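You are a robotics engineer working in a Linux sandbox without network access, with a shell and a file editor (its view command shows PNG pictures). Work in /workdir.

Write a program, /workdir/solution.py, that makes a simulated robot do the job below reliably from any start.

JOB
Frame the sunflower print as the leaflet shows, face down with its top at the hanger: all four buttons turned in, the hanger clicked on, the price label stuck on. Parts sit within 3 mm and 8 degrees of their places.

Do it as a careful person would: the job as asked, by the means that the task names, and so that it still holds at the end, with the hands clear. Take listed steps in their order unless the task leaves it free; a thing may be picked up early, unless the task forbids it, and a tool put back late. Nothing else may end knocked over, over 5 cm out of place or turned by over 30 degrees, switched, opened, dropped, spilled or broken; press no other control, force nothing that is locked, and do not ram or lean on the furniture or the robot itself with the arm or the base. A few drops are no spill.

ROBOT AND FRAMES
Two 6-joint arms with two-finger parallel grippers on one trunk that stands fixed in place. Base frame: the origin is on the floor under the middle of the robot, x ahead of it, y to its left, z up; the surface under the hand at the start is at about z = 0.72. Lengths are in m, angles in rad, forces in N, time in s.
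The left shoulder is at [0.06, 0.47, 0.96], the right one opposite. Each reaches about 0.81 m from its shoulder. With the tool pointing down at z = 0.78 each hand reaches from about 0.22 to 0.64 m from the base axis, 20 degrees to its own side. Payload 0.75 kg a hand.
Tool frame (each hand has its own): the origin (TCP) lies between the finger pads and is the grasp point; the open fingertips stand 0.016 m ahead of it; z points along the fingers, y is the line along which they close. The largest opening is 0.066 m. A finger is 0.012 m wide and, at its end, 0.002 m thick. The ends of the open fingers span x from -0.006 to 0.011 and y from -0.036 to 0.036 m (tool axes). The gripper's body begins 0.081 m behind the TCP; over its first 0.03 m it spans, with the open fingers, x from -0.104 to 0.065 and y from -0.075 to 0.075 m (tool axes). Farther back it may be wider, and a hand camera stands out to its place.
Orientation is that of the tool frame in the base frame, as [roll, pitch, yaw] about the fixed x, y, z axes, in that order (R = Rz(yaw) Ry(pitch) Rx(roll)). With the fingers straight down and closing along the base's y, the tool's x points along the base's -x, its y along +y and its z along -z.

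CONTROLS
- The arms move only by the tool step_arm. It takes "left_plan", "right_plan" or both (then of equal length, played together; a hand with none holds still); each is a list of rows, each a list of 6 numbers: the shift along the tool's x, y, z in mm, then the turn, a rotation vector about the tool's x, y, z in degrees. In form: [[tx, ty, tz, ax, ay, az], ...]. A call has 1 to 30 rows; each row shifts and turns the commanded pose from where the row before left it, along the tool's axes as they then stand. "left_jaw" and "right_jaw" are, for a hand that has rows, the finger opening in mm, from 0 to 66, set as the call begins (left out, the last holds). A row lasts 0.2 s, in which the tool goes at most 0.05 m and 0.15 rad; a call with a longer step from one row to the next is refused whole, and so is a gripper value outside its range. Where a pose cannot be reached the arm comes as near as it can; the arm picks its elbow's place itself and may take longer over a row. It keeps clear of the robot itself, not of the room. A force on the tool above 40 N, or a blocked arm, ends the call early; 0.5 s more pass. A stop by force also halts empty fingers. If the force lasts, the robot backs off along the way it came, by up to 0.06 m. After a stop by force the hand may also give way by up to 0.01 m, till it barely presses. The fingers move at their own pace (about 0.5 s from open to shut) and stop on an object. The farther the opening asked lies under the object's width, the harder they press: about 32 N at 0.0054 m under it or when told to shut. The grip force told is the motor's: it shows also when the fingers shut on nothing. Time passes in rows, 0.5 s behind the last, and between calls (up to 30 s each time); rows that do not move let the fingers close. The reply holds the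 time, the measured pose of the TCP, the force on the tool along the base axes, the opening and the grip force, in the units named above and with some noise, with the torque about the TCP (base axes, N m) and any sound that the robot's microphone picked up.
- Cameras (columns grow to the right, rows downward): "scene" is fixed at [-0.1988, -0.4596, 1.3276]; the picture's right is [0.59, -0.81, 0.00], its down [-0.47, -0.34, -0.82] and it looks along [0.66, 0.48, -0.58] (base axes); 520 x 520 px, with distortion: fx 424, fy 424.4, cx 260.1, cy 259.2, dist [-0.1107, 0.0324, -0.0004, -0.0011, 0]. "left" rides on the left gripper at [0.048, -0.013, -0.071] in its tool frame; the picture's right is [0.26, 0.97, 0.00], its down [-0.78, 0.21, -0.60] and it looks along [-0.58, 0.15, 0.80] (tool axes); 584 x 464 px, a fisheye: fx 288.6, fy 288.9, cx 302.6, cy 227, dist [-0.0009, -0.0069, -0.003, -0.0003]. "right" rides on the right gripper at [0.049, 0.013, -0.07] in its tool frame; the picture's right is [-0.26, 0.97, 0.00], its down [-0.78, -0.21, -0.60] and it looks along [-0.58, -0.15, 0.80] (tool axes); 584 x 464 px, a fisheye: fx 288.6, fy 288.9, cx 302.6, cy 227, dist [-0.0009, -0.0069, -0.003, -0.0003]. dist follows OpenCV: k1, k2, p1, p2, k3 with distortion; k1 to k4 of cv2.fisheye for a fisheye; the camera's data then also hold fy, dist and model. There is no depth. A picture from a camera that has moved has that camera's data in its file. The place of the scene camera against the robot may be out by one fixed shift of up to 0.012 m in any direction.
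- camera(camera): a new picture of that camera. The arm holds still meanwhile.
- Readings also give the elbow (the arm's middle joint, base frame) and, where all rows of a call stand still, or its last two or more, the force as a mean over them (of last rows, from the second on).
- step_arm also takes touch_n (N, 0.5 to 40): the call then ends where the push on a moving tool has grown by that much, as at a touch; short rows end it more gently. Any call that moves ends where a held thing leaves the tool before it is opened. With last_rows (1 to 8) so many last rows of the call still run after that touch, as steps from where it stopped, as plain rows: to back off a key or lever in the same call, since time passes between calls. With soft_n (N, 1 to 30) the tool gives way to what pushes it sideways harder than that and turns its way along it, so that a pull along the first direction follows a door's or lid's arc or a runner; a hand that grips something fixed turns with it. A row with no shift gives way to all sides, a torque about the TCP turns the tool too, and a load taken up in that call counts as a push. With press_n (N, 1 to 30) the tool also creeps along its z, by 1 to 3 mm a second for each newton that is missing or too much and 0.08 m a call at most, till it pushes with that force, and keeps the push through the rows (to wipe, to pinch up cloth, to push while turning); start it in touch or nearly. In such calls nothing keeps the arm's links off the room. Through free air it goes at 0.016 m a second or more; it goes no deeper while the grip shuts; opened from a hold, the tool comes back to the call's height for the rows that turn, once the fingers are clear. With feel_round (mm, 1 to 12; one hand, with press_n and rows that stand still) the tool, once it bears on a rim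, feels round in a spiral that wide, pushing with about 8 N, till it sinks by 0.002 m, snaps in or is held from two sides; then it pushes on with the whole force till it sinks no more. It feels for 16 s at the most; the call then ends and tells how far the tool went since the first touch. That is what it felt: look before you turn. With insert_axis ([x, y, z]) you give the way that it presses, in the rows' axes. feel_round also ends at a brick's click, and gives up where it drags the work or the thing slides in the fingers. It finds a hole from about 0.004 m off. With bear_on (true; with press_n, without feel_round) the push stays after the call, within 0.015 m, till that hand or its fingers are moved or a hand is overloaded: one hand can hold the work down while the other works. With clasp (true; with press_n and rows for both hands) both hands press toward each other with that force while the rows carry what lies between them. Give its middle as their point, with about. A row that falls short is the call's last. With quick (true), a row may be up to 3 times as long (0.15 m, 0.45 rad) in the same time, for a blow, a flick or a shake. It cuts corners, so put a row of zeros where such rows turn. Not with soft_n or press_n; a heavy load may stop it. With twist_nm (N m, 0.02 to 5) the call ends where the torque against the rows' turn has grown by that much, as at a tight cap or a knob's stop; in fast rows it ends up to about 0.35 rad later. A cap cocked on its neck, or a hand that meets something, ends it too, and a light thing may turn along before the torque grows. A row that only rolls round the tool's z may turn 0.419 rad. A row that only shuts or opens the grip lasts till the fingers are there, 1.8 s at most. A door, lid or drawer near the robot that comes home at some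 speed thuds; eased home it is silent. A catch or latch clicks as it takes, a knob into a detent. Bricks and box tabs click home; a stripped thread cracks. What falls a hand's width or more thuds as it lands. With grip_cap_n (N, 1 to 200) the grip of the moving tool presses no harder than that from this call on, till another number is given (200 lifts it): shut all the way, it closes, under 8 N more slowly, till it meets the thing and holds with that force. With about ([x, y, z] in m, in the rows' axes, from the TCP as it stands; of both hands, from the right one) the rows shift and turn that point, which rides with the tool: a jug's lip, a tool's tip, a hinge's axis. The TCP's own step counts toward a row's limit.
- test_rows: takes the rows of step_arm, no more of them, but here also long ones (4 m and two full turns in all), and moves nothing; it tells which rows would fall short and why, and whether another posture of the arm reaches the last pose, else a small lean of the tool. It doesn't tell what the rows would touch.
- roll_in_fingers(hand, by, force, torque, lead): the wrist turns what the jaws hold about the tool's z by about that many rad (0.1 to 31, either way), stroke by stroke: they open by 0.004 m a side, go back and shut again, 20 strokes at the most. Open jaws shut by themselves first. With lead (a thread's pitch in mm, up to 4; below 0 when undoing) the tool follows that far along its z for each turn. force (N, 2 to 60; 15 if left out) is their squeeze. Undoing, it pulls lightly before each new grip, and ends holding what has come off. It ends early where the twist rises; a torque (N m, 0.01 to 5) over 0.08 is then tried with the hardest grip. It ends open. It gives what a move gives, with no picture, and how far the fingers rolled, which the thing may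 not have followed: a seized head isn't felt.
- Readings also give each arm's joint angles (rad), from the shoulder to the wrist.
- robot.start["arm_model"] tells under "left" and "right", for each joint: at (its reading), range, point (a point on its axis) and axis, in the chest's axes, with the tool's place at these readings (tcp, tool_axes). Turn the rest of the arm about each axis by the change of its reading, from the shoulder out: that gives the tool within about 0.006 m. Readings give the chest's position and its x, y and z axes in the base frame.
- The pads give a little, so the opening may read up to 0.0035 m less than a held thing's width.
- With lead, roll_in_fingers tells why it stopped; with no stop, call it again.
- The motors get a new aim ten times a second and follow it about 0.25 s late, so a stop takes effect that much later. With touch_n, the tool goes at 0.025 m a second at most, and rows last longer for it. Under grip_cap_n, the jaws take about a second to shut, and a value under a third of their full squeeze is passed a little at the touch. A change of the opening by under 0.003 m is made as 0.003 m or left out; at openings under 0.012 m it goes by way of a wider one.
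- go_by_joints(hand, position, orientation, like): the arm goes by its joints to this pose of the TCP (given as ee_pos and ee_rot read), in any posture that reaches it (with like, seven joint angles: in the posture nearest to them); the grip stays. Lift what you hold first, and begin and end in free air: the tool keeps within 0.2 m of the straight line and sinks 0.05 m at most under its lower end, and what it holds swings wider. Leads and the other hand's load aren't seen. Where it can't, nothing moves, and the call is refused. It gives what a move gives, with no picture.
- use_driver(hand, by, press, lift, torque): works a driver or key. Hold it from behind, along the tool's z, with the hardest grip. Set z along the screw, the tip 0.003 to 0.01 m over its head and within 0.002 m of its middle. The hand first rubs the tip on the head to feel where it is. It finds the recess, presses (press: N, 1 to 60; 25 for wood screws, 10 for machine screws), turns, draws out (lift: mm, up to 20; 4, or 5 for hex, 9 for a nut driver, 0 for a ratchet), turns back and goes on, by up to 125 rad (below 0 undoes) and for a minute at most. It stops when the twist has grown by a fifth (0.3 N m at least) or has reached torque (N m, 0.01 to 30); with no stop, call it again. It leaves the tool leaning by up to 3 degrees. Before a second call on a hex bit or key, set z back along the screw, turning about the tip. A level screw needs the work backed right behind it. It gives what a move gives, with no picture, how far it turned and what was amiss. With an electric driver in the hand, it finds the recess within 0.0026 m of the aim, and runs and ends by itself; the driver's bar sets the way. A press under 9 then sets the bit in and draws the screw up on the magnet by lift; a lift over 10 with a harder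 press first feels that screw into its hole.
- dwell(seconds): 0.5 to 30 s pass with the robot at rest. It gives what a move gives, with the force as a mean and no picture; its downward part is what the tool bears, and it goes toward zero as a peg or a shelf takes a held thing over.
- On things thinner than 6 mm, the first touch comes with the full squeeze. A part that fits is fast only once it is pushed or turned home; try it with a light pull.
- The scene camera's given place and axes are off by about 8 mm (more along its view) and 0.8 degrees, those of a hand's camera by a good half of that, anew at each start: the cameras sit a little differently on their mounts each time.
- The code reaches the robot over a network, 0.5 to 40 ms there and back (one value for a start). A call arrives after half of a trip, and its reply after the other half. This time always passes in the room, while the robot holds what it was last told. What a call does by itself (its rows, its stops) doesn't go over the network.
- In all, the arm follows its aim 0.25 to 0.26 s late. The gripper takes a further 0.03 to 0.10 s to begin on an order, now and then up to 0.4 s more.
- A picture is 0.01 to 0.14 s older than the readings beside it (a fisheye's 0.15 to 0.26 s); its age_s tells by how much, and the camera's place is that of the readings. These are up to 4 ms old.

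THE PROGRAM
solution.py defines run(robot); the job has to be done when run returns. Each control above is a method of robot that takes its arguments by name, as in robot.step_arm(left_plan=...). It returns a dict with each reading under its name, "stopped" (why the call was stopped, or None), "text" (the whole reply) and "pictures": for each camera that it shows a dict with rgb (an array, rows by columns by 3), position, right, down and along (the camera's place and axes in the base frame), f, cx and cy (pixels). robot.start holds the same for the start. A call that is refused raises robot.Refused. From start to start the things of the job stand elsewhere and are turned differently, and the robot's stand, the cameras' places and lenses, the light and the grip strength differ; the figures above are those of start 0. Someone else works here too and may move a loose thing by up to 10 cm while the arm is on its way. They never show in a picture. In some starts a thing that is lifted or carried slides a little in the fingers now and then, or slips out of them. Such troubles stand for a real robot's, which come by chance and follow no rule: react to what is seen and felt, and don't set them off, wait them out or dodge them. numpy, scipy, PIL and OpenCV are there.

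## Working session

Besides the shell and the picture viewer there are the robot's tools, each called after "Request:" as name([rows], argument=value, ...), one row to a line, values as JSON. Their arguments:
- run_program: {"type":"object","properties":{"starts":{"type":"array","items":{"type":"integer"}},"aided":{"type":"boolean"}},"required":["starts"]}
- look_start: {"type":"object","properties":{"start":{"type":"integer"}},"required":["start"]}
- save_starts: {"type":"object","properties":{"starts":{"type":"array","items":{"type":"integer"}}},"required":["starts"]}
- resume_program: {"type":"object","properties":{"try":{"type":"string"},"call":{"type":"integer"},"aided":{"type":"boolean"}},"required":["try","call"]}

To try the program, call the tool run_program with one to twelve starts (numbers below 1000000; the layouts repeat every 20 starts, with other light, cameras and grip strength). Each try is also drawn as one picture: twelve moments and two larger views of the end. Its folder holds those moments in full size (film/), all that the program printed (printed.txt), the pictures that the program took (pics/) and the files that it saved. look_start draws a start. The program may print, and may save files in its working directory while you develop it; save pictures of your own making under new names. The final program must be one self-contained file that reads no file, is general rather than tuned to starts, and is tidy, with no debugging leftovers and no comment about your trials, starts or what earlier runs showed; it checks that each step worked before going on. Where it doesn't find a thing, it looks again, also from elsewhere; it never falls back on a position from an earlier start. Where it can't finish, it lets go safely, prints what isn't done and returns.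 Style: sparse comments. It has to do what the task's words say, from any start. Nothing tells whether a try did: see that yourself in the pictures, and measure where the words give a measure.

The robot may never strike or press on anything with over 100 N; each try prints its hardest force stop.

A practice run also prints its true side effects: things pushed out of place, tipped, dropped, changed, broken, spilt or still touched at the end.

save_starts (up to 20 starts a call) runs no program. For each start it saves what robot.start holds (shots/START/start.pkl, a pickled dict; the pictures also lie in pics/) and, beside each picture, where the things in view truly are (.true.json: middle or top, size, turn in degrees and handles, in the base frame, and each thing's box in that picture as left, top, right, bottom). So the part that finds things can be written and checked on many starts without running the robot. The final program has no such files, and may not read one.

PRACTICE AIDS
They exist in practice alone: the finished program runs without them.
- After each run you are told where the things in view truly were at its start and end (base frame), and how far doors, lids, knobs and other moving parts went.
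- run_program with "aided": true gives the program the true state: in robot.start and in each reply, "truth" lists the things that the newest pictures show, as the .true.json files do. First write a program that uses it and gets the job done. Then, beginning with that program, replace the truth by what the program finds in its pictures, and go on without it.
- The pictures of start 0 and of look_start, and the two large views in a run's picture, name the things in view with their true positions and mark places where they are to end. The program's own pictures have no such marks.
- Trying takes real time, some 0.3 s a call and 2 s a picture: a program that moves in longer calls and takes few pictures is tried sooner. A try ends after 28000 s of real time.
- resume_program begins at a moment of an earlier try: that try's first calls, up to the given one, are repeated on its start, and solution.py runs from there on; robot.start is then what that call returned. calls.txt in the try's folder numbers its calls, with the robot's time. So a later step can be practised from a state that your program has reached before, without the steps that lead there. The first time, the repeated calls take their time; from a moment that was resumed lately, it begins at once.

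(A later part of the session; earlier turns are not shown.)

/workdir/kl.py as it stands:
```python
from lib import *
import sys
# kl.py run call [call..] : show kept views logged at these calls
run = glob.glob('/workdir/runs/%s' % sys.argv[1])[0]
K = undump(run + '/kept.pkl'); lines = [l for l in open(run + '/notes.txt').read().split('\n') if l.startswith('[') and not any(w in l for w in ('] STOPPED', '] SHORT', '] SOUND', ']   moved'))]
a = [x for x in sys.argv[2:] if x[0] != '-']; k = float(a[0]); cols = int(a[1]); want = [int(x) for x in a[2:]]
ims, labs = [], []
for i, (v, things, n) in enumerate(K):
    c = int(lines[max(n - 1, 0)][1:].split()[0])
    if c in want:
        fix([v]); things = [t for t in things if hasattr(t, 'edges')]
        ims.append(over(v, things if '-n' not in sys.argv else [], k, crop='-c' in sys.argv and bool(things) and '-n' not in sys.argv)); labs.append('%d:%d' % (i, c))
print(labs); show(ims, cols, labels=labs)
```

```bash
cd /workdir && cat src/c_vision.py src/z_run.py && ./n.sh 073_start150 'watch|TRUE|true|Trouble|TROUBLE|dumped|gap' 200 60
```

```text
# ---------------------------------------------------------------- seeing

WOOD = np.array([225.0, 188.0, 120.0])
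SIGHT = unit((-0.24, 0.0, 1.0))
FINGER_LINES = MM * np.array([[(8.9, 0.01, 16.2), (-1.1, -0.21, 15.75)], [(-0.77, -0.35, 17.7), (-23.0, 5.83, -43.3)],
                              [(16.64, 20.18, -26.3), (7.74, 1.19, 17.7)]])


def camera_pose(picture):
    u, _, v = np.linalg.svd(np.c_[picture['right'], picture['down'], picture['along']])
    return pose(u @ v, picture['position'])


def sample(image, uv):
    flat_uv = uv.reshape(-1, uv.shape[-2], 2).astype(np.float32)
    out = cv2.remap(image, flat_uv, None, cv2.INTER_LINEAR, borderMode=cv2.BORDER_REPLICATE)
    return out.reshape(uv.shape[:-1] + image.shape[2:])


def ramp(value, low, high):
    return np.clip((value - low) / (high - low), 0, 1)


def strung(a, b, step=3 * MM, trim=0.04):
    """Points along an edge, and its direction at each."""
    s = np.linspace(trim, 1 - trim, max(int(length(b - a) / step), 3))[:, None]
    return a + s * (b - a), np.tile(unit(b - a), (len(s), 1))


def shadowed(P, eye, solids):
    """Which points are hidden from the eye by upright blocks."""
    low, high = (np.array([part[k, k, k] for part in solids]) for k in (0, 1))
    ray = np.where(np.abs(eye - P) < 1e-9, 1e-9, eye - P)[:, None]
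    a, b = (low + 2e-4 - P[:, None]) / ray, (high - 2e-4 - P[:, None]) / ray
    enter, leave = np.minimum(a, b).max(2), np.maximum(a, b).min(2)
    return ((leave > np.maximum(enter, 0)) & (enter < 1)).any(1)


class View:
    """A picture from a hand's fisheye camera, with its colours set by those of the table."""

    def __init__(self, arm, picture):
        self.arm = arm
        self.focal = np.array([picture['f'], picture.get('fy', picture['f'])])
        self.centre = np.array([picture['cx'], picture['cy']])
        self.bend = np.r_[picture['dist'][3::-1], 1.0]
        self.raw = backward(arm.shoulder, camera_pose(picture) @ inv(arm.lens))
        self.gap = arm.gap
        self.rival = arm.other.solids()
        self.rgb = np.asarray(picture['rgb'], np.float32)
        self.place()
        self.balance()

    def balance(self):
        """The colour cast is learnt from the camera's first pictures; the brightness is set anew for each."""
        arm, smooth = self.arm, cv2.GaussianBlur(self.rgb, (0, 0), 2)[self.free] + 1
        r, g, b = np.log(smooth / np.median(arm.casts or [WOOD], axis=0)).T
        slack, burnt = 1 if arm.casts else 2.2, smooth[:, 0] > 248
        wood = (np.abs(b - g) < 0.16 * slack) & ((np.abs(r - g) < 0.07 * slack) | burnt) & (smooth[:, 1] > 110)
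        if (wood & ~burnt).sum() > 15000 and len(arm.casts) < 7:
            colour = np.median(smooth[wood & ~burnt], axis=0)
            arm.casts.append(colour / colour[1])
        if wood.sum() > 4000:
            arm.level = np.median(smooth[wood, 1])
        cast = np.median(arm.casts or [WOOD], axis=0)
        self.rgb *= np.float32(WOOD / cast * cast[1] / arm.level)

    def place(self):
        arm = self.arm
        q = self.raw + arm.offset
        self.pose = forward(arm.shoulder, q) @ arm.mount
        rows, columns = self.rgb.shape[:2]
        mask = np.zeros((rows, columns), np.uint8)
        cv2.circle(mask, (columns // 2, rows // 2), columns // 2, 1, -1)
        mask[:4] = mask[-4:] = mask[:, :4] = mask[:, -4:] = 0
        own = [apply(arm.at(q), part) for part in hand_solids(self.gap)[:6]]
        for part in own + self.rival:
            P = apply(inv(self.pose), skin(part, 0.01))
            P = P[P[:, 2] > 0.2 * length(P)]
            if len(P) > 3:
                cv2.fillConvexPoly(mask, cv2.convexHull(self.pixels(P).round().astype(np.int32)), 0)
        self.free = cv2.erode(mask, np.ones((5, 5), np.uint8)) > 0

    def colours(self):
        """Brightness relative to the table, and the logarithms of red and blue over green."""
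        r, g, b = np.moveaxis(cv2.GaussianBlur(self.rgb, (0, 0), 1) + 4, -1, 0)
        return g / WOOD[1], np.log(r / g), np.log(b / g)

    def pixels(self, P):
        side = np.hypot(P[..., 0], P[..., 1]) + 1e-12
        angle = np.arctan2(side, P[..., 2])
        radius = angle * np.polyval(self.bend, np.minimum(angle ** 2, 2.5))
        return P[..., :2] * (radius / side)[..., None] * self.focal + self.centre

    def project(self, P):
        return self.pixels(apply(inv(self.pose), P))

    def sees(self, uv):
        return sample(self.free.astype(np.float32), uv) > 0.99

    def crossings(self, image, P, D, sign, reach):
        """Find the edges near the camera-frame points P, running along D, that brighten to the side given by sign."""
        uv = self.pixels(P)
        along = unit(self.pixels(P + D * MM) - uv)
        across = along[:, ::-1] * (1, -1)
        s = np.arange(-reach - 1.5, reach + 1.6, 0.5)
        line = uv[:, None] + s[:, None] * across[:, None]
        profile = sum(sample(image, line + k * along[:, None]) for k in (-1.2, 0, 1.2)) / 3
        rise = (profile[:, 4:] - profile[:, :-4]) * sign[:, None]
        peak = (rise[:, 1:-1] >= rise[:, :-2]) & (rise[:, 1:-1] > rise[:, 2:])
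        worth = peak * np.sqrt(np.maximum(rise[:, 1:-1], 0)) * (1 - 0.4 * (s[3:-3] / reach) ** 2)
        row, k = np.arange(len(uv)), worth.argmax(1)
        a, b, c = rise[row, k], rise[row, k + 1], rise[row, k + 2]
        at = s[k + 3] + 0.25 * np.clip((a - c) / np.minimum(a - 2 * b + c, -1e-6), -1, 1)
        return uv, across, at, b * (worth[row, k] > 0)

    def equations(self, image, T, P, D, sign, reach, faint):
        """Normal equations for a step of the camera-frame pose T toward the edges seen, and the share that fits."""
        C = apply(T, P)
        uv, across, at, rise = self.crossings(image, C, D @ T[:3, :3].T, sign, reach)
        slope = np.stack([((self.pixels(C + 1e-5 * e) - uv) * across).sum(1) for e in T[:3, :3].T], 1) / 1e-5
        J = np.c_[slope, np.cross(P, slope)]
        weight = ramp(rise, faint, 4 * faint) / (1 + (at / max(reach / 4, 0.5)) ** 2)
        return J.T @ (J * weight[:, None]), J.T @ (at * weight), (rise > faint) & (np.abs(at) < 1)

    def clues(self, thing, reach, blockers=()):
        T = inv(self.pose) @ thing.pose
        eye = inv(T)[:3, 3]
        P, D, sign = thing.edges(eye)
        if not len(P):
            return np.zeros((6, 6)), np.zeros(6), np.zeros(0, bool)
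        keep = ~shadowed(P, eye, thing.solids) & self.sees(self.pixels(apply(T, P)))
        for other in blockers:
            if other is not thing:
                B = inv(other.pose) @ thing.pose
                keep &= ~shadowed(apply(B, P), apply(B, eye), other.solids)
        if keep.sum() < 6:
            return np.zeros((6, 6)), np.zeros(6), np.zeros(0, bool)
        image = self.rgb @ np.float32(thing.shade(eye))
        return self.equations(image, T, P[keep], D[keep], sign[keep], reach, thing.faint)


def fit(thing, views, spread, reaches=(6, 4, 3, 2, 2), blockers=()):
    """Move the thing's pose onto its edges in the views. Returns the share of them that are seen where they belong."""
    start, prior = thing.pose, np.diag(np.asarray(spread, float) ** -2)
    for reach in np.repeat(reaches, 2):
        A, b, hits = zip(*(view.clues(thing, reach, blockers) for view in views))
        thing.firmness = sum(A) + prior
        thing.pose = nudge(thing.pose, np.linalg.solve(thing.firmness, sum(b) - prior @ change(start, thing.pose)))
    hits = np.concatenate(hits)
    return hits.sum() / max(len(hits), thing.least)


def fit_together(things, spreads, own, other, reaches=(10, 6, 4, 3, 2, 1.5)):
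    """Fit things in the views of both hands. The other hand's camera is placed by what it sees."""
    n, origin = len(things), things[0].pose
    starts, eye, drift = [thing.pose for thing in things], other.pose, np.zeros(6)
    prior = np.diag(np.concatenate([*spreads, np.repeat([3 * MM, 0.01], 3)]) ** -2)
    for reach in np.repeat(reaches, 2):
        A, hits = prior.copy(), [[] for _ in things]
        b = -prior @ np.concatenate([change(T, thing.pose) for T, thing in zip(starts, things)] + [drift])
        for (k, thing), view in itertools.product(enumerate(things), (own, other)):
            J = np.eye(6, 6 * n + 6, 6 * k)
            J[:, -6:] = adjoint(inv(thing.pose) @ origin) * (view is other)
            firmness, pull, hit = view.clues(thing, reach, things)
            A, b = A + J.T @ firmness @ J, b + J.T @ pull
            hits[k].extend(hit)
        steps = np.linalg.solve(A, b).reshape(-1, 6)
        for thing, step in zip(things, steps):
            thing.pose = nudge(thing.pose, step)
        drift += steps[-1]
        other.pose = origin @ inv(nudge(origin, drift)) @ eye
    return [sum(hit) / max(len(hit), thing.least) for hit, thing in zip(hits, things)]


def search(thing, views, centre, radius, yaws, grid=3 * MM, seen=0.25):
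    """Best place on the table for the thing's pattern of coloured marks, and how well it scores from 0 to 1."""
    P, weight = thing.marks()
    border = int(length(P[:, :2]).max() / grid) + 2
    nx, ny = (2 * int(r / grid) + 1 for r in np.broadcast_to(radius, 2))
    xs, ys = (c + grid * (np.arange(n + 2 * border) - border - n // 2) for c, n in zip(centre, (nx, ny)))
    tints = [np.dstack([thing.tint(view.colours()) * view.free, view.free]).astype(np.float32) for view in views]
    layers = {}
    for z in set(P[:, 2]):
        plane = np.stack(np.broadcast_arrays(xs[:, None], ys, TABLE + z), -1)
        layers[z] = sum(sample(tint, view.project(plane)) for tint, view in zip(tints, views))
    best = (-1.0, None)
    for yaw in yaws:
        cells = np.rint(apply(turn(Z * yaw), P)[:, :2] / grid).astype(int) + border
        sums = np.zeros((2, nx, ny, 2), np.float32)
        for (i, j), z, w in zip(cells, P[:, 2], weight):
            sums[int(w < 0)] += abs(w) * layers[z][i:i + nx, j:j + ny]
        enough = seen * len(views) * np.array([weight[weight > 0].sum(), -weight[weight < 0].sum()])
        share = sums[..., 0] / np.maximum(sums[..., 1], enough[:, None, None])
        score = cv2.GaussianBlur(share[0] - share[1], (3, 3), 0)
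        i, j = np.unravel_index(score.argmax(), score.shape)
        if score[i, j] > best[0]:
            best = (score[i, j], flat(xs[i + border], ys[j + border], yaw))
    return best


def finger_mount(arm, views):
    """Where the camera sits relative to the fingers, from their outline in the mean of several pictures."""
    view = views[-1]
    image = 16 * np.sqrt(np.mean([v.rgb.mean(2) for v in views], axis=0))
    lines = [strung(*((line + Y * view.gap / 2) * (1, s, 1)), step=1.5 * MM) + (-s,)
             for s in (1, -1) for line in FINGER_LINES]
    P, D = (np.concatenate([line[k] for line in lines]) for k in (0, 1))
    sign = np.concatenate([[line[2]] * len(line[0]) for line in lines])
    start = inv(shift(-2 * MM, 0, 2 * MM) @ arm.lens)
    steps = MM * np.array(list(itertools.product(np.arange(-10.5, 11, 1.5), range(-11, 12), np.arange(-10.5, 11, 1.5))))
    C = apply(start, P[::3] + steps[:, None])
    uv = view.pixels(C)
    across = unit(view.pixels(C + D[::3] @ start[:3, :3].T * MM) - uv)[..., ::-1] * (1, -1) * sign[::3, None]
    smooth = cv2.GaussianBlur(image, (0, 0), 1.5)
    contrast = np.sqrt(np.maximum(sample(smooth, uv + 2.5 * across) - sample(smooth, uv - 2.5 * across), 0))
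    T = start @ shift(*steps[contrast.mean(1).argmax()])
    prior = np.diag(np.repeat([5 * MM, 0.1 * DEG], 3) ** -2)
    for reach in (6, 6, 4, 3, 2, 2):
        A, b, hits = view.equations(image, T, P, D, sign, reach, 6)
        T = nudge(T, np.linalg.solve(A + prior, b - prior @ change(start, T)))
    note('fingers', hits.mean(), change(arm.lens, inv(T)) / MM)
    if hits.mean() < 0.4:
        raise Trouble('the %s camera does not make out its fingers' % arm.side)
    return inv(T)


def calibrate(arms, sightings, frame):
    """Set the joint offsets, camera mounts and the frame's place that best explain the sightings of the frame.
    Returns the largest error left, in standard deviations."""
    spread = np.r_[np.tile(np.repeat([0.02, 5 * MM], 6), 2), 0.1, 0.1, 0.3]
    slack = np.diag(np.repeat([0.4 * MM, 1.5 * MM], 3) ** 2)
    roots = [np.linalg.cholesky(np.linalg.inv(slack + np.linalg.inv(firmness))).T for *_, firmness in sightings]

    def unpack(x):
        return ({arm: (x[12 * k:12 * k + 6], nudge(arm.lens, x[12 * k + 6:12 * k + 12])) for k, arm in enumerate(arms)},
                flat(*frame.centre[:2] + x[24:26], yaw_of(frame.pose) + x[26]))

    def errors(x):
        model, place = unpack(x)
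        out = [root @ change(seen, inv(forward(arm.shoulder, raw + model[arm][0]) @ model[arm][1]) @ place)
               for root, (arm, raw, seen, _) in zip(roots, sightings)]
        for arm in arms:
            if arm.outline is not None:
                out.append(change(np.eye(4), model[arm][1] @ inv(arm.outline)) / np.repeat([1 * MM, 6 * MM], 3))
        return np.array(out)

    x = np.zeros(len(spread))
    for k in range(6):
        e = errors(x)
        J = np.stack([(errors(x + 1e-6 * d) - e) / 1e-6 for d in np.eye(len(x))], -1)
        weight = 1 / np.sqrt(1 + (length(e)[:, None] / 5) ** 2 * (k > 1))
        J, e = (J * weight[..., None]).reshape(-1, len(x)), (e * weight).ravel()
        x -= np.linalg.solve(J.T @ J + np.diag(spread ** -2), J.T @ e + x * spread ** -2)
    worst = length(errors(x)).max()
    note('calibrated', length(errors(x)).round(1))
    model, frame.pose = unpack(x)
    for arm in arms:
        arm.offset, arm.mount = model[arm]
        if arm.outline is not None:
            arm.fingers = arm.mount @ inv(arm.outline)
    return worst


# ---------------------------------------------------------------- the whole job

def attempt(job, step, *things):
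    """Do a step. If it goes wrong, draw back, look where the frame is now, and do it again."""
    for tries_left in (3, 2, 1, 0):
        try:
            return step(job, *things)
        except (Trouble, ValueError, IndexError, np.linalg.LinAlgError) as trouble:
            note('TROUBLE', step.__name__, trouble, '' if isinstance(trouble, Trouble) else traceback.format_exc())
            if not tries_left:
                raise Trouble(trouble) from trouble
            print('Trying again, since %s.' % trouble)
        withdraw(job)
        if job.frame.known:
            with suppress(Trouble):
                find_frame(job, job.empty_hands[0])
            withdraw(job)


def look_over(job):
    """Look at the finished frame with each camera, and see to any button that does not show as turned in."""
    frame, hanger, doubtful, hung = job.frame, job.hanger, list(job.buttons), False
    for arm in job.arms:
        view = find_frame(job, arm)
        arm.park()
        hanger.pose = frame.pose @ SEAT
        hung |= fit(hanger, [view], np.repeat([MM, 0.02], 3)) > 0.3
        note('hung', hung, fit(hanger, [view], np.repeat([MM, 0.02], 3)))
        for button in doubtful[:]:
            with suppress(Trouble):
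                if button_angle(frame, button, view) > ENOUGH - 2 * DEG:
                    doubtful.remove(button)
    for button in doubtful:
        turn_button(job, button)
    if not hung:
        raise Trouble('the hanger is not seen on the frame')


def let_go(job):
    """Lower whatever is held until it rests, open the fingers and take the hands aside."""
    for arm in job.arms:
        if arm.load:
            with suppress(Trouble):
                thing, grip = arm.load
                if thing in job.sheets:
                    arm.travel(arm.joints(job.frame.pose @ laying(job.frame, thing, offset=Z * 0.035) @ inv(grip)))
                    arm.line(shift(z=-0.032) @ arm.pose, free=False)
                    let_down(job, arm)
                else:
                    arm.travel(arm.joints(shift(z=0.03) @ arm.source))
                    arm.line(arm.source, free=False)
            arm.load = None
    withdraw(job)


def agenda(job):
    """The steps in their order: what each is part of, what does it, and what that is given."""
    steps = [('finding the parts', survey), ('squaring the frame', place_frame, FILLING, 12, 5)]
    for sheet in job.sheets:
        laid = 'laying in the ' + sheet.name
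        steps += [(laid, bring_sheet, sheet), (laid, seat_sheet, sheet), ('tidying up', put_back, sheet)]
    steps += [('turning in the ' + button.name, turn_button, button) for button in job.buttons]
    steps += [('clicking on the hanger', step) for step in (set_hanger, click_hanger)]
    steps += [('sticking on the label', step) for step in (set_label, press_label)]
    return steps + [('the last check', look_over)]


def run(robot):
    job = Job(robot)
    steps = agenda(job)
    for k, (_, step, *things) in enumerate(steps):
        try:
            attempt(job, step, *things)
            checkpoint(job, 'step%d' % k)
        except Trouble as trouble:
            if step is put_back:
                print('Going on, though %s.' % trouble)
                withdraw(job)
                continue
            let_go(job)
            print('Stopped, since %s. Not done: %s.' % (trouble, ', '.join(dict.fromkeys(s[0] for s in steps[k:]))))
            return
    print('The print is framed.')
== 073_start150
[40 112s] dumped step0
[53 150s] dumped step1
[60 169s] gap 1.700 [ 0.3092 -0.5115 -1.2181 2.775 -1.7215 2.814 ]
[67 194s] watch [0.78 0.97] [ -2. 0.4 1.4 -9.3 4.1 -50.7] at [-1.9 12.9 79.3] frame [401. -2.2 717.8] -90.157
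[67 194s] true in frame glass pane [-2. 13. 79.] 2.000 30 [0.759, 0.84] [0.4, -0.006, 0.728] -90.000
[72 198s] watch [0.81 0.96] [-0.3 0.1 -0. 0.1 0.1 0.2] at [-1. 5.7 62.9] frame [400.5 -1.8 717.8] -90.167
[72 198s] true in frame glass pane [ 0. 6. 63.] 0.000 31 [0.738, 0.828] [0.4, -0.006, 0.728] -90.000
[80 205s] watch [0.81 0.95] [ 0.2 0.3 0. -0.1 0.3 -2.9] at [-0.8 4.7 54.3] frame [400.2 -2.1 718.1] -90.088
[80 205s] true in frame glass pane [ 0. 5. 55.] 0.000 31 [0.73, 0.819] [0.4, -0.006, 0.728] -90.000
[83 209s] watch [0.82 0.86] [ 0.2 0.2 0.1 -0.2 0.4 -0.9] at [-1. 9.9 46.7] frame [404.6 0.4 717.9] -90.090
[83 209s] true in frame glass pane [ 1. 10. 47.] -1.000 30 [0.727, 0.806] [0.404, -0.003, 0.728] -90.000
[83 209s] dumped step2
[83 209s] dumped entered0
[92 232s] true in frame glass pane [0. 0. 6.] 0.000 0 [0.725, 0.727] [0.405, -0.004, 0.728] -90.000
[92 232s] dumped step3
[92 232s] dumped step4
[101 259s] gap 1.300 [-0.0461 -0.5311 0.8784 2.9676 -0.2483 -0.4442]
[108 284s] watch [0.98 0.87] [-1.3 2.9 0.6 -1.3 -3.1 3.3] at [-1.1 10.7 82.4] frame [409.6 1.5 720.3] -89.556
[108 284s] true in frame window mat [-1. 10. 82.] 0.000 31 [0.762, 0.842] [0.405, -0.004, 0.728] -90.000
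[119 294s] watch [0.95 0.88] [ 0.7 -0.1 0. 0. 0.2 1.9] at [ 0.9 4.3 63.4] frame [409.7 0.6 719.8] -89.649
[119 294s] true in frame window mat [ 1. 4. 63.] 0.000 31 [0.738, 0.828] [0.405, -0.004, 0.728] -90.000
[127 301s] watch [0.95 0.83] [ 0. -0.4 -0. 0.1 0.8 -0.1] at [ 1.3 4.3 53.7] frame [410.8 1.5 720.6] -89.458
[127 301s] true in frame window mat [ 1. 5. 54.] 0.000 31 [0.73, 0.819] [0.405, -0.004, 0.728] -90.000
[130 304s] watch [0.96 0.9 ] [-0.4 0.3 -0. 0.1 0.4 1.3] at [ 1. 9.9 46.2] frame [412.7 0.3 720.3] -89.219
[130 304s] true in frame window mat [ 1. 10. 46.] 0.000 30 [0.727, 0.805] [0.408, -0.005, 0.728] -90.000
[130 304s] dumped step5
[130 304s] dumped entered1
[139 326s] true in frame window mat [0. 0. 9.] 0.000 0 [0.727, 0.73] [0.407, -0.004, 0.728] -90.000
[139 326s] dumped step6
[139 326s] dumped step7
[147 351s] gap 0.900 [ 0.5575 -0.3707 1.5863 4.2051 1.6645 -1.2325]
[154 378s] watch [0.93 0.15] [ 2.3 -1. 0.7 -7.3 1.6 61.3] at [ 2.1 14.7 84. ] frame [407.7 0.5 718.5] -89.729
[154 378s] true in frame sunflower print [-6. 16. 83.] 4.000 30 [0.763, 0.843] [0.407, -0.004, 0.728] -90.000
[154 378s] TROUBLE bring_sheet the sunflower print is not seen in the hand 
[172 446s] watch [0.92 0.12] [ 5. -0. 0.2 -0.6 -0.4 15.4] at [ 5.5 14.6 85.8] frame [407.8 0.7 718.7] -89.646
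[172 446s] true in frame sunflower print [-9. 22. 81.] 5.000 30 [0.761, 0.842] [0.407, -0.004, 0.728] -90.000
[172 446s] TROUBLE bring_sheet the sunflower print is not seen in the hand 
[190 513s] watch [0.91 0.14] [ 3.1 3.9 4.3 -31. -17. 10.9] at [ 4.7 10.1 82.2] frame [407.8 1. 720.1] -89.530
[190 513s] true in frame sunflower print [-9. 22. 81.] 5.000 30 [0.76, 0.841] [0.407, -0.004, 0.728] -90.000
[190 513s] TROUBLE bring_sheet the sunflower print is not seen in the hand 
[210 582s] watch [0.95 0.14] [ 5.6 9.1 2.2 -23.6 5.6 15.1] at [ 5.4 7. 87.5] frame [407.7 0.5 719.3] -89.633
[210 582s] true in frame sunflower print [-268. -53. 20.] -71.000 174 [0.73, 0.75] [0.407, -0.004, 0.728] -90.000
[210 582s] TROUBLE bring_sheet the sunflower print is not seen in the hand 
[217 607s] dumped kept
[217 607s] dumped lags
```

```bash
cd /workdir && rm -f v/a.png && python kl.py 073_start150 1 2 154
```

```text
['25:154', '26:154']
```

View /workdir/v/a.png

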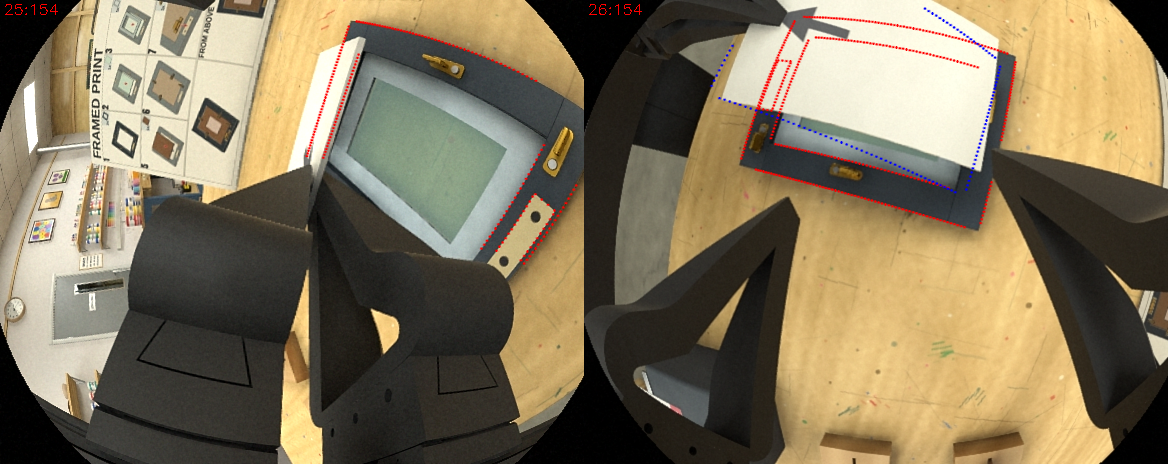

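```bash
cd /workdir && cat src/d_things.py | sed -n 1,175p; cat lib.py; cat dev/dbg.py | head -90
```

```text
# ---------------------------------------------------------------- the things

def corners(width, height, z, y=0.0):
    return MM * np.array([(sx * width / 2, y + sy * height / 2, z) for sx, sy in ((-1, -1), (1, -1), (1, 1), (-1, 1))])


def outline(points, step=3 * MM):
    """Points and directions round a polygon, which runs anticlockwise when seen from above."""
    P, D = zip(*(strung(a, b, step) for a, b in zip(points, np.roll(points, -1, axis=0))))
    return np.concatenate(P), np.concatenate(D)


def ring(outer, inner, z0, z1):
    (W, H), (w, h) = np.array(outer) / 2, np.array(inner) / 2
    return [block(-W, -w, -H, H, z0, z1), block(w, W, -H, H, z0, z1),
            block(-W, W, -H, -h, z0, z1), block(-W, W, h, H, z0, z1)]


def pattern(inside, around):
    inside, around = np.concatenate(inside), np.concatenate(around)
    return np.r_[inside, around].round(4), np.r_[np.ones(len(inside)), -np.ones(len(around))]


class Thing:
    """Something on the table: its pose, the blocks it is made of, and how it shows in a picture."""
    contrast, faint, least = (-1 / 3,) * 3, 8, 40

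    def __init__(self, name, solids, T=None):
        self.name, self.solids, self.bulk = name, solids, solids
        self.pose, self.known = T, T is not None

    @property
    def centre(self):
        return self.pose[:3, 3]

    def stand(self, T):
        self.pose, self.known = T, True

    def shade(self, eye):
        """Weights of red, green and blue that make it brighter than what is around it."""
        return self.contrast


class Frame(Thing):
    OUTER, REBATE, WINDOW, TOP, LIP = (150.9, 201.0), (103.3, 153.15), (92.0, 141.9), 16.0, 5.7
    least = 300
    PLATE = corners(48.3, 14.25, 16.2, -91.6)

    def __init__(self):
        Thing.__init__(self, 'frame', ring(self.OUTER, self.REBATE, 0, self.TOP)
                       + ring(self.OUTER, self.WINDOW, 0, self.LIP))
        self.bulk = [block(-76, 76, -101, 101, 0, 28)]
        self.filled = []

    @property
    def floor(self):
        """Height of what lies in the rebate."""
        return self.LIP * MM + sum(sheet.thickness for sheet in self.filled)

    def edges(self, eye):
        rims = [(corners(*self.OUTER, self.TOP), 0.2, -1, 0, 1), (corners(*self.OUTER, 0), 0, 1, -2, 0),
                (self.PLATE, 0, -1, 0, -1)]
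        rims.append((corners(*self.REBATE, self.TOP), 0.0, -1, -0.2 - 0.1 * len(self.filled), 1))
        if not self.filled:
            rims += [(corners(*self.WINDOW, self.LIP), 0.0, -1, -0.7, 1), (corners(*self.WINDOW, 0), 0, -1, 0, -1)]
        found = []
        for points, above, outer_sign, below, inner_sign in rims:
            P, D = outline(points)
            outward = (unit(eye - P) * np.cross(D, Z)).sum(1)
            sign = outer_sign * (outward > above) + inner_sign * (outward <= below)
            found.append(np.c_[P, D, sign][sign != 0])
        found = np.concatenate(found)
        return found[:, :3], found[:, 3:6], found[:, 6]

    def tint(self, colours):
        bright, red, blue = colours
        return ramp(bright, 0.68, 0.55) * ramp(blue - red, -0.3, -0.15)

    def marks(self):
        rail = outline(corners(127, 177, self.TOP), 0.008)[0]
        plate = (np.abs(rail[:, 0]) < 0.024) & (rail[:, 1] < 0)
        return pattern([rail[~plate]], [rail[plate], rail[plate], outline(corners(180, 230, self.TOP), 0.016)[0],
                                        outline(corners(66, 116, self.TOP), 0.01)[0]])


class Button(Thing):
    """x from its rivet along its tab, which carries a fin."""
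    contrast, faint, least = (0, 1, -1), 6, 20

    def __init__(self, side, x, y, parked):
        Thing.__init__(self, side + ' button', [block(5, 17, -1.5, 1.5, 1.5, 11)])
        self.seat = flat(x * MM, y * MM, parked * DEG, Frame.TOP * MM)

    def edges(self, eye):
        side = MM * np.array([(-3, -4.6, 1.5), (16, -3.8, 1.5)])
        rivet = MM * np.array([2.9 * heading(-angle, 0) + 2 * Z for angle in np.arange(0, 360, 45) * DEG])
        P, D = (np.concatenate(part) for part in zip(strung(*side, MM), strung(*side[::-1] * (1, -1, 1), MM), outline(rivet)))
        return P, D, np.ones(len(P))


class Holder(Thing):
    """The block that a sheet stands in; when it is empty, its slot shows."""

    def __init__(self, name):
        Thing.__init__(self, 'holder of the ' + name, [block(-62, 62, -34, 34, 0, 22)])
        self.home = None

    def tint(self, colours):
        return ramp(colours[0] / cv2.morphologyEx(colours[0], cv2.MORPH_CLOSE, np.ones((11, 11))), 0.7, 0.4)

    def marks(self):
        slot = MM * np.array([(x, 0, 22) for x in range(-48, 49, 6)])
        return pattern([slot], [outline(corners(116, 14, 22), 0.008)[0]])


class Sheet(Thing):
    """Glass, mat, print or backing: x across, y toward the top, z out of the face."""
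    SIZE = (102.0, 152.0)
    UPRIGHT = shift(z=82 * MM) @ turn(X * np.pi / 2)

    def __init__(self, name, thickness, contrast, tint, window=None):
        half = thickness / 2
        Thing.__init__(self, name, ring(self.SIZE, window, -half, half) if window else [block(-51, 51, -76, 76, -half, half)])
        self.thickness, self.contrast, self.tint, self.window = thickness * MM, contrast, tint, window
        self.holder, self.arm = Holder(name), None
        self.least, self.faint = 180 if window else 100, 5

    def stand(self, T):
        self.pose, self.holder.pose = T @ self.UPRIGHT, T
        self.known = self.holder.known = True

    def edges(self, eye):
        P, D = outline(corners(*self.SIZE, 0))
        if self.window:
            inner = outline(corners(*self.window, 0)[::-1])
            P, D = np.r_[P, inner[0]], np.r_[D, inner[1]]
        beside = ((eye - P) * np.cross(D, Z)).sum(1) > 0
        up, clear = np.sign(eye[2]), np.abs(unit(eye - P)[:, 2]) > 0.3
        P = P + np.outer(np.where(beside, -up, up) * self.thickness / 2, Z)
        return P[clear], D[clear], np.full(clear.sum(), up)

    def marks(self):
        def standing(xs, zs):
            return MM * np.array([(x, 0, z) for x in xs for z in zs])
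        heights = (45, 70, 95, 120, 150)
        inside = [standing((-43, 43), heights), standing((-22, 0, 22), (150,))]
        around = [standing((-60, 60), heights), standing((-40, -13, 13, 40), (168,))]
        (around if self.window else inside).append(standing((-22, 22), (45, 70, 95, 120)))
        return pattern(inside, around)


class Print(Sheet):
    """Its face shows a picture within a white border."""

    def shade(self, eye):
        return (-1, 1, 0) if eye[2] > 0 else self.contrast

    def edges(self, eye):
        if eye[2] < 0:
            return Sheet.edges(self, eye)
        P, D = outline(corners(94, 144, 1))
        clear = unit(eye - P)[:, 2] > 0.3
        return P[clear], D[clear], np.ones(clear.sum())


def glass_tint(colours):
    bright, red, blue = colours
    return ramp(red + 0.4 * blue, -0.07, -0.12) * ramp(blue, -0.08, -0.16) * ramp(blue, -0.75, -0.6) * ramp(bright, 0.4, 0.5)


def mat_tint(colours):
    bright, red, blue = colours
    return ramp(bright, 0.55, 0.68) * ramp(abs(red + 0.02), 0.14, 0.08) * ramp(abs(blue + 0.05), 0.16, 0.1)
import glob
for _f in sorted(glob.glob('/workdir/src/[a-z]*.py'))+['/workdir/dev/dbg.py']: exec(compile(open(_f).read(),_f,'exec'))
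from tile import tile
def show(ims,cols=1,out='/workdir/v/a.png',scale=1,labels=None): tile([np.ascontiguousarray(np.clip(i,0,255).astype(np.uint8)[...,::-1]) if i.ndim==3 else np.clip(i,0,255).astype(np.uint8) for i in ims],cols,out,scale,labels)
def big(v,k=1): return cv2.resize(np.clip(v.rgb,0,255).astype(np.uint8),None,fx=k,fy=k,interpolation=cv2.INTER_CUBIC)
def draw(im,uv,col=(255,0,0),k=1):
    for u,v in uv:
        if np.isfinite(u) and abs(u)<3000 and abs(v)<3000: cv2.circle(im,(int(round(((u+.5)*k-.5)*8)),int(round(((v+.5)*k-.5)*8))),5,col,-1,cv2.LINE_AA,3)
    return im
def over(v,things,k=2,crop=True,pad=25):
    im=big(v,k); U=[]
    for t,col in zip(things,[(255,0,0),(0,0,255),(0,255,0),(255,0,255),(0,255,255)]*3):
        eye=apply(inv(t.pose),v.pose[:3,3]); P=t.edges(eye)[0]
        if not len(P): continue
        P=P[~shadowed(P,eye,t.solids)]; uv=v.project(apply(t.pose,P)); U.append(uv); draw(im,uv[v.sees(uv)],col,k)
    if crop:
        U=np.concatenate(U); a=np.maximum((U.min(0)-pad)*k,0).astype(int); b=((U.max(0)+pad)*k).astype(int); im=im[a[1]:b[1],a[0]:b[0]]
    return im
def last(k=None,n=1):
    r=sorted(glob.glob('/workdir/runs/*_start%s'%('*' if k is None else k))); return r[-n]


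# ---- development only
import pickle, time
np.set_printoptions(precision=4, suppress=True, linewidth=170)
LOGF = []
def note(*a):
    t = ' '.join('%.3f' % x if isinstance(x, (float, np.floating)) else str(x) for x in a)
    LOGF.append(t)
    if ROBOT: ROBOT[0].flush(t)
    else: print(t)
ROBOT = []
class Spy:
    def __init__(s, robot):
        s.r = robot; s.start = robot.start; s.Refused = robot.Refused; s.calls = 0; s.truth = {}; s.last = robot.start; s.t = robot.start.get('time', 0); s.f = open('notes.txt', 'w'); ROBOT[:] = [s]; s.take(robot.start)
    def flush(s, t): s.f.write('[%d %.0fs] %s\n' % (s.calls, s.t, t)); s.f.flush()
    def take(s, r):
        s.t = r.get('time', s.t)
        for th in r.get('truth') or []:
            n = th['name']
            if n == 'sheet holder':
                near = [k for k, t in s.truth.items() if k.startswith(n) and length(np.subtract(t['centre'], th['centre'])[:2]) < 0.05]
                n = near[0] if near else n + str(len(s.truth))
            old = s.truth.get(n)
            if old and length(np.subtract(old['centre'], th['centre'])) > 0.012 and 'button' not in n: s.flush('  moved %s %s %s -> %s %s tilt %s' % (n, old['centre'], old.get('yaw'), th['centre'], th.get('yaw'), th.get('tilt'))) if hasattr(s, 'f') else 0
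            s.truth[n] = th
    def __getattr__(s, n):
        f = getattr(s.r, n)
        def g(*a, **k):
            r = f(*a, **k); s.calls += 1; s.take(r)
            if n != 'camera': s.prev, s.last = s.last, r
            if r.get('stopped'): s.flush('STOPPED ' + str(r['stopped'])[:150])
            if 'out of reach' in r.get('text', '') and n != 'test_rows': s.flush('SHORT ' + r['text'][r['text'].index('out of reach'):][:150])
            for l in r.get('text', '').splitlines():
                if l.startswith('heard'): s.flush('SOUND ' + l[:100])
            return r
        return g
def tr(*names):
    for n in names:
        t = ROBOT[0].truth.get(n)
        note('  truth', n, t and {k: t[k] for k in ('centre', 'yaw', 'tilt', 'foot_top_z', 'now') if k in t})
class Pk(pickle.Pickler):
    def persistent_id(s, o):
        if isinstance(o, Spy): return 'robot'
        if isinstance(o, (type, type(note))) and globals().get(o.__name__) is o and o.__module__ == Spy.__module__: return 'c:' + o.__name__
    def reducer_override(s, o):
        if globals().get(type(o).__name__) is type(o) and type(o).__module__ == Spy.__module__:
            d = dict(o.__dict__)
            if isinstance(o, View): d['rgb'] = np.clip(d['rgb'].round(), 0, 255).astype(np.uint8) if d['arm'] is None else d['rgb'].astype(np.float16)
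            import copyreg
            return copyreg._reconstructor, (type(o), object, None), d
        return NotImplemented
class Upk(pickle.Unpickler):
    def persistent_load(s, p): return (ROBOT[0] if ROBOT else None) if p == 'robot' else globals()[p[2:]]
def dump(o, name):
    with open(name + '.pkl', 'wb') as f: Pk(f).dump(o)
    if ROBOT: note('dumped', name)
def undump(path):
    return Upk(open(path, 'rb')).load()
def fix(views):
    for v in views: v.rgb = v.rgb.astype(np.float32)
    return views
LAGS = []
_play = Arm.play
def play(self, aims, jaw=None):
    q0 = self.q; r = _play(self, aims, jaw)
    LAGS.append((self.side, q0, np.array(aims), self.q, ROBOT[0].last.get(self.side + '_ft_force') if ROBOT else 0)); return r
Arm.play = play
import copy
KEPT = []
def keep(view, things):
    v = copy.copy(view); v.arm = None
    KEPT.append((v, [copy.copy(t) for t in things], len(LOGF)))
    for t in KEPT[-1][1]:
        if hasattr(t, 'filled'): t.filled = list(t.filled)
def checkpoint(job, name):
    dump((job, ROBOT[0].calls, ROBOT[0].truth), name)
def restore(path):
    job, ROBOT[0].calls, ROBOT[0].truth = undump(path); return job
def experiment(body):
    def run(robot):
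        robot = Spy(robot)
        try: body(robot)
        except Exception as e:
            note('CRASH', type(e).__name__, e, [(f.name, f.lineno) for f in traceback.extract_tb(e.__traceback__)][2:])
        finally: dump(KEPT, 'kept'); dump(LAGS, 'lags')
    return run
def trh(sheet):
    hs = [t for n, t in ROBOT[0].truth.items() if n.startswith('sheet holder')]
    if not hs: return
```

```bash
cd /workdir && cat src/h_hanger.py && sed -n 90,140p dev/dbg.py && cat dev/from.py dev/full.py
```

```text
# ---------------------------------------------------------------- the hanger

SEAT = shift(0, -91.6 * MM, 16.2 * MM) @ turn(Z * np.pi)
LYING = [5 * MM, 3 * MM, 5 * MM, 0.02, 0.3, 0.02]
GRIPPED = [0.7 * MM, 1.5 * MM, 1.5 * MM, 0.03, 0.02, 0.02]
ALL_ROUND = np.arange(0, 360, 10) * DEG


def pinch(lean, half, y, z):
    """The hand's pose on the hanger, closing along its plate and leaning from its z toward its y."""
    return facing(-heading(np.pi / 2, (90 - lean) * DEG), X * half, MM * np.array([0, y, z])) @ shift(*-TIP)


SLANTED = pinch(48, -1, 1.3, 10.2)
TIPPED = [about(-5 * MM * Y, -X * angle * DEG) for angle in (10, 20)] + [about(9 * MM * Z, X * angle * DEG) for angle in (10, -10)]


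def spot_hanger(hanger, view, centre, radius):
    score, T = search(hanger, [view], centre, radius, ALL_ROUND, 1.5 * MM)
    fits = []
    for half in (0, np.pi):
        hanger.pose = T @ about(-5 * MM * Y, Z * half) @ hanger.ON_SIDE
        fits.append((fit(hanger, [view], LYING, (10, 6, 4, 3, 2, 1.5)), hanger.pose))
    share, T = max(fits, key=lambda option: option[0])
    hanger.pose = flat(*T[:2, 3], yaw_of(T), T[2, 3] - 5 * MM) @ hanger.ON_SIDE
    note('hanger', score, [round(float(f[0]), 2) for f in fits], apply(hanger.pose, 2.5 * MM * Z), yaw_of(hanger.pose) / DEG)
    keep(view, [hanger])
    tr('picture hanger')
    hanger.known = score > 0.4 and share > 0.55
    return hanger.known


def glints(frame, view):
    """Places on the table with a patch of brass colour, the largest first."""
    xs, ys = np.arange(0.18, 0.65, 2 * MM), np.arange(-0.3, 0.5, 2 * MM)
    plane = np.stack(np.broadcast_arrays(xs[:, None], ys, TABLE + 5 * MM), -1)
    tint = sample(brass(view.colours()) * view.free, view.project(plane))
    tint *= length(plane - view.pose[:3, 3]) < 0.42
    tint *= outside(block(-76, 76, -101, 101, -50, 50), apply(inv(frame.pose), plane)) > 4 * MM
    mass = cv2.GaussianBlur(tint.astype(np.float32), (0, 0), 4)
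    peaks = (mass == cv2.dilate(mass, np.ones((21, 21)))) & (mass > 0.06)
    note('glints', (plane[peaks][:, :2] / MM).round().tolist(), mass[peaks].round(2))
    keep(view, [])
    return plane[peaks][np.argsort(-mass[peaks])][:3]


def find_hanger(job, arm):
    hanger = job.hanger
    hanger.known = False
    for spot in ((0.34, 0.22), (0.34, 0.35), (0.45, 0.2), (0.3, 0.05)):
        arm.travel(arm.vantage(np.r_[spot, TABLE] + corners(160, 220, 0), np.pi, 65 * DEG, 0.24), OPEN)
        for place in glints(job.frame, arm.look()):
            arm.travel(arm.vantage(place + corners(50, 50, 0), np.pi, 65 * DEG, 0.15), OPEN)
            if spot_hanger(hanger, arm.look(), place, 0.03):
                return
    raise Trouble('the hanger was not found')


def pinch_ease(job, arm, T, hold, jaw):
    """How comfortably the hanger is reached where it lies; the fingers may come close to what is around it."""
    down = shift(z=TABLE + 5 * MM - T[2, 3]) @ T @ hold
    return arm.ease([shift(z=0.03) @ down, down], [job.hanger], jaw, margin=-4 * MM)


def take_hanger(job, arm, hold, jaw):
    hanger = job.hanger
    arm.travel(arm.joints(shift(z=0.03) @ hanger.pose @ hold), OPEN, 0.012)
    if not spot_hanger(hanger, arm.look(), hanger.centre, 0.012):
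        raise Trouble('the hanger is no longer where it was')
    goal = hanger.pose @ hold
    for height in (0.012, 0):
        arm.line(shift(z=height) @ goal, 0.005, jaw)
        arm.settle(shift(z=height) @ goal, within=0.7 * MM)
    arm.grip(0)
    note('gap', arm.gap / MM)
    if abs(arm.gap - (jaw - 0.016)) > 3 * MM:
        raise Trouble('the fingers missed the hanger')
    arm.load, arm.source, hanger.known = (hanger, inv(arm.pose) @ hanger.pose), goal, False
    arm.line(shift(z=0.04) @ goal, 0.008, free=False)


def turn_hanger(job, arm):
    """Lay the hanger where it can be taken at a slant."""
    hanger, options = job.hanger, []
    for x, y, yaw, half in itertools.product((0.39, 0.41), (0.15, 0.17), (-90, -75), (1, -1)):
        goal, hold = flat(x, y + job.frame.centre[1], yaw * DEG) @ hanger.ON_SIDE, pinch(90, half, -2.5, 0.75)
        eases = [pinch_ease(job, arm, T, hold, 0.055) for T in (hanger.pose, goal)]
        options.append((min(*eases, pinch_ease(job, arm, goal, SLANTED, 0.037)), goal, hold))
    goal, hold = best(options, hanger.name)
    take_hanger(job, arm, hold, 0.055)
    down, arm.load = goal @ inv(arm.load[1]), None
    arm.travel(arm.joints(shift(z=0.04) @ down))
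    arm.line(shift(z=MM) @ down, 0.006, free=False)
    hanger.stand(goal)
    arm.grip(0.055)
    arm.line(shift(z=0.03) @ down)
    arm.grip(OPEN)
    if not spot_hanger(hanger, arm.look(), hanger.centre, 0.02):
        raise Trouble('the hanger did not come to lie as it should')


def beside_seat(job, arm):
    seat = apply(job.frame.pose @ SEAT, corners(50, 20, 5))
    arm.travel(arm.vantage(seat, yaw_of(job.frame.pose) + 20 * DEG, 35 * DEG, 0.16), OPEN)


def hanger_height(job, arm):
    """How far the hanger stands above its seat, as both cameras see it."""
    frame, hanger = job.frame, job.hanger
    hanger.pose = frame.pose @ SEAT @ shift(z=1.5 * MM)
    own, other = arm.look(), arm.other.look()
    shares = fit_together([frame, hanger], [SNUG, np.repeat([3 * MM, 0.1], 3)], own, other)
    note('placed', np.round(shares, 2), (change(frame.pose @ SEAT, hanger.pose) / MM).round(1))
    trl('picture hanger')
    keep(own, [frame, hanger])
    keep(other, [frame, hanger])
    if min(shares) < 0.4:
        raise Trouble('the hanger is not on its plate')
    return change(frame.pose @ SEAT, hanger.pose)[2]


def insert_hanger(job, arm):
    """Set the pegs into the holes of the frame's plate and let go."""
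    frame, hanger = job.frame, job.hanger

    def hand(height):
        return frame.pose @ SEAT @ shift(z=height * MM) @ inv(arm.load[1])

    def lower(height, tries):
        arm.settle(hand(height), apply(arm.load[1], -6 * MM * Z), tries=tries)

    def measure():
        watch(job, arm, GRIPPED, TIPPED, 0.7)

    arm.snapped = arm.other.snapped = False
    arm.travel(arm.joints(hand(30)), margin=0.012)
    check_frame(job, arm)
    beside_seat(job, arm.other)
    measure()
    for _ in range(8):
        floor = arm.floor.copy()
        arm.line(hand(12), 0.004)
        for height in (12, 8):
            lower(height, 10)
            measure()
        for height in (5, 2):
            lower(height, 5)
        measure()
        arm.floor = floor
        note('to seat', (change(frame.pose @ SEAT, hanger.pose) / MM).round(1))
        if change(frame.pose @ SEAT, hanger.pose)[2] < 4.3 * MM:
            break
    else:
        raise Trouble('the pegs did not find their holes')
    arm.load = None
    arm.grip(0.05)
    arm.line(shift(z=0.035) @ arm.pose, 0.006)
    arm.grip(OPEN)
    if hanger_height(job, arm) > 4.3 * MM:
        raise Trouble('the pegs are not in their holes')


def set_hanger(job):
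    hanger, arm = job.hanger, job.left
    place_frame(job, HANGING, 18, 20)
    if not arm.load:
        find_hanger(job, arm)
        if pinch_ease(job, arm, hanger.pose, SLANTED, 0.037) < 0.1:
            turn_hanger(job, arm)
        take_hanger(job, arm, SLANTED, 0.037)
        checkpoint(job, 'hanger_taken')
    insert_hanger(job, arm)


def click_hanger(job):
    dab(job, [apply(SEAT, 11 * MM * Z)], 0.012, range(10, 46, 5)).park()
    trl('picture hanger')
    if not job.left.snapped:
        raise Trouble('the hanger did not click')
    if not hs: return
    t = min(hs, key=lambda t: length(np.array(t['centre'])[:2] - sheet.holder.pose[:2, 3]))
    note('  holder', t['centre'], t['yaw'], t['tilt'])
def trl(name='price label'):
    if name not in ROBOT[0].truth: return
    h, f = ROBOT[0].truth[name], ROBOT[0].truth['picture frame']
    note('  true in frame', name, (apply(inv(flat(*f['centre'][:2], f['yaw'] * DEG)), h['centre']) / MM).round(1), h['yaw'] - f['yaw'], h['tilt'], h['foot_top_z'], f['centre'], f['yaw'])
def extra(r): return [l for l in r['text'].split('\n') if l[:4] not in ('left', 'righ', 'ches', 'time', 'stop')]
_settle = Arm.settle
def settle(self, goal, point=TIP, *a, **k):
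    _settle(self, goal, point, *a, **k); note('settle', length(apply(goal, point) - apply(self.pose, point)) / MM)
Arm.settle = settle
import traceback
@experiment
def run(robot):
    job = restore('/workdir/runs/%s/%s.pkl' % (RUN, CP))
    steps = agenda(job)
    for k, (_, step, *things) in list(enumerate(steps))[FIRST:LAST + 1]:
        attempt(job, step, *things)
        checkpoint(job, 'step%d' % k)
    note('END')
_run = run
@experiment
def run(robot):
    _run(robot)
    note('END')
```

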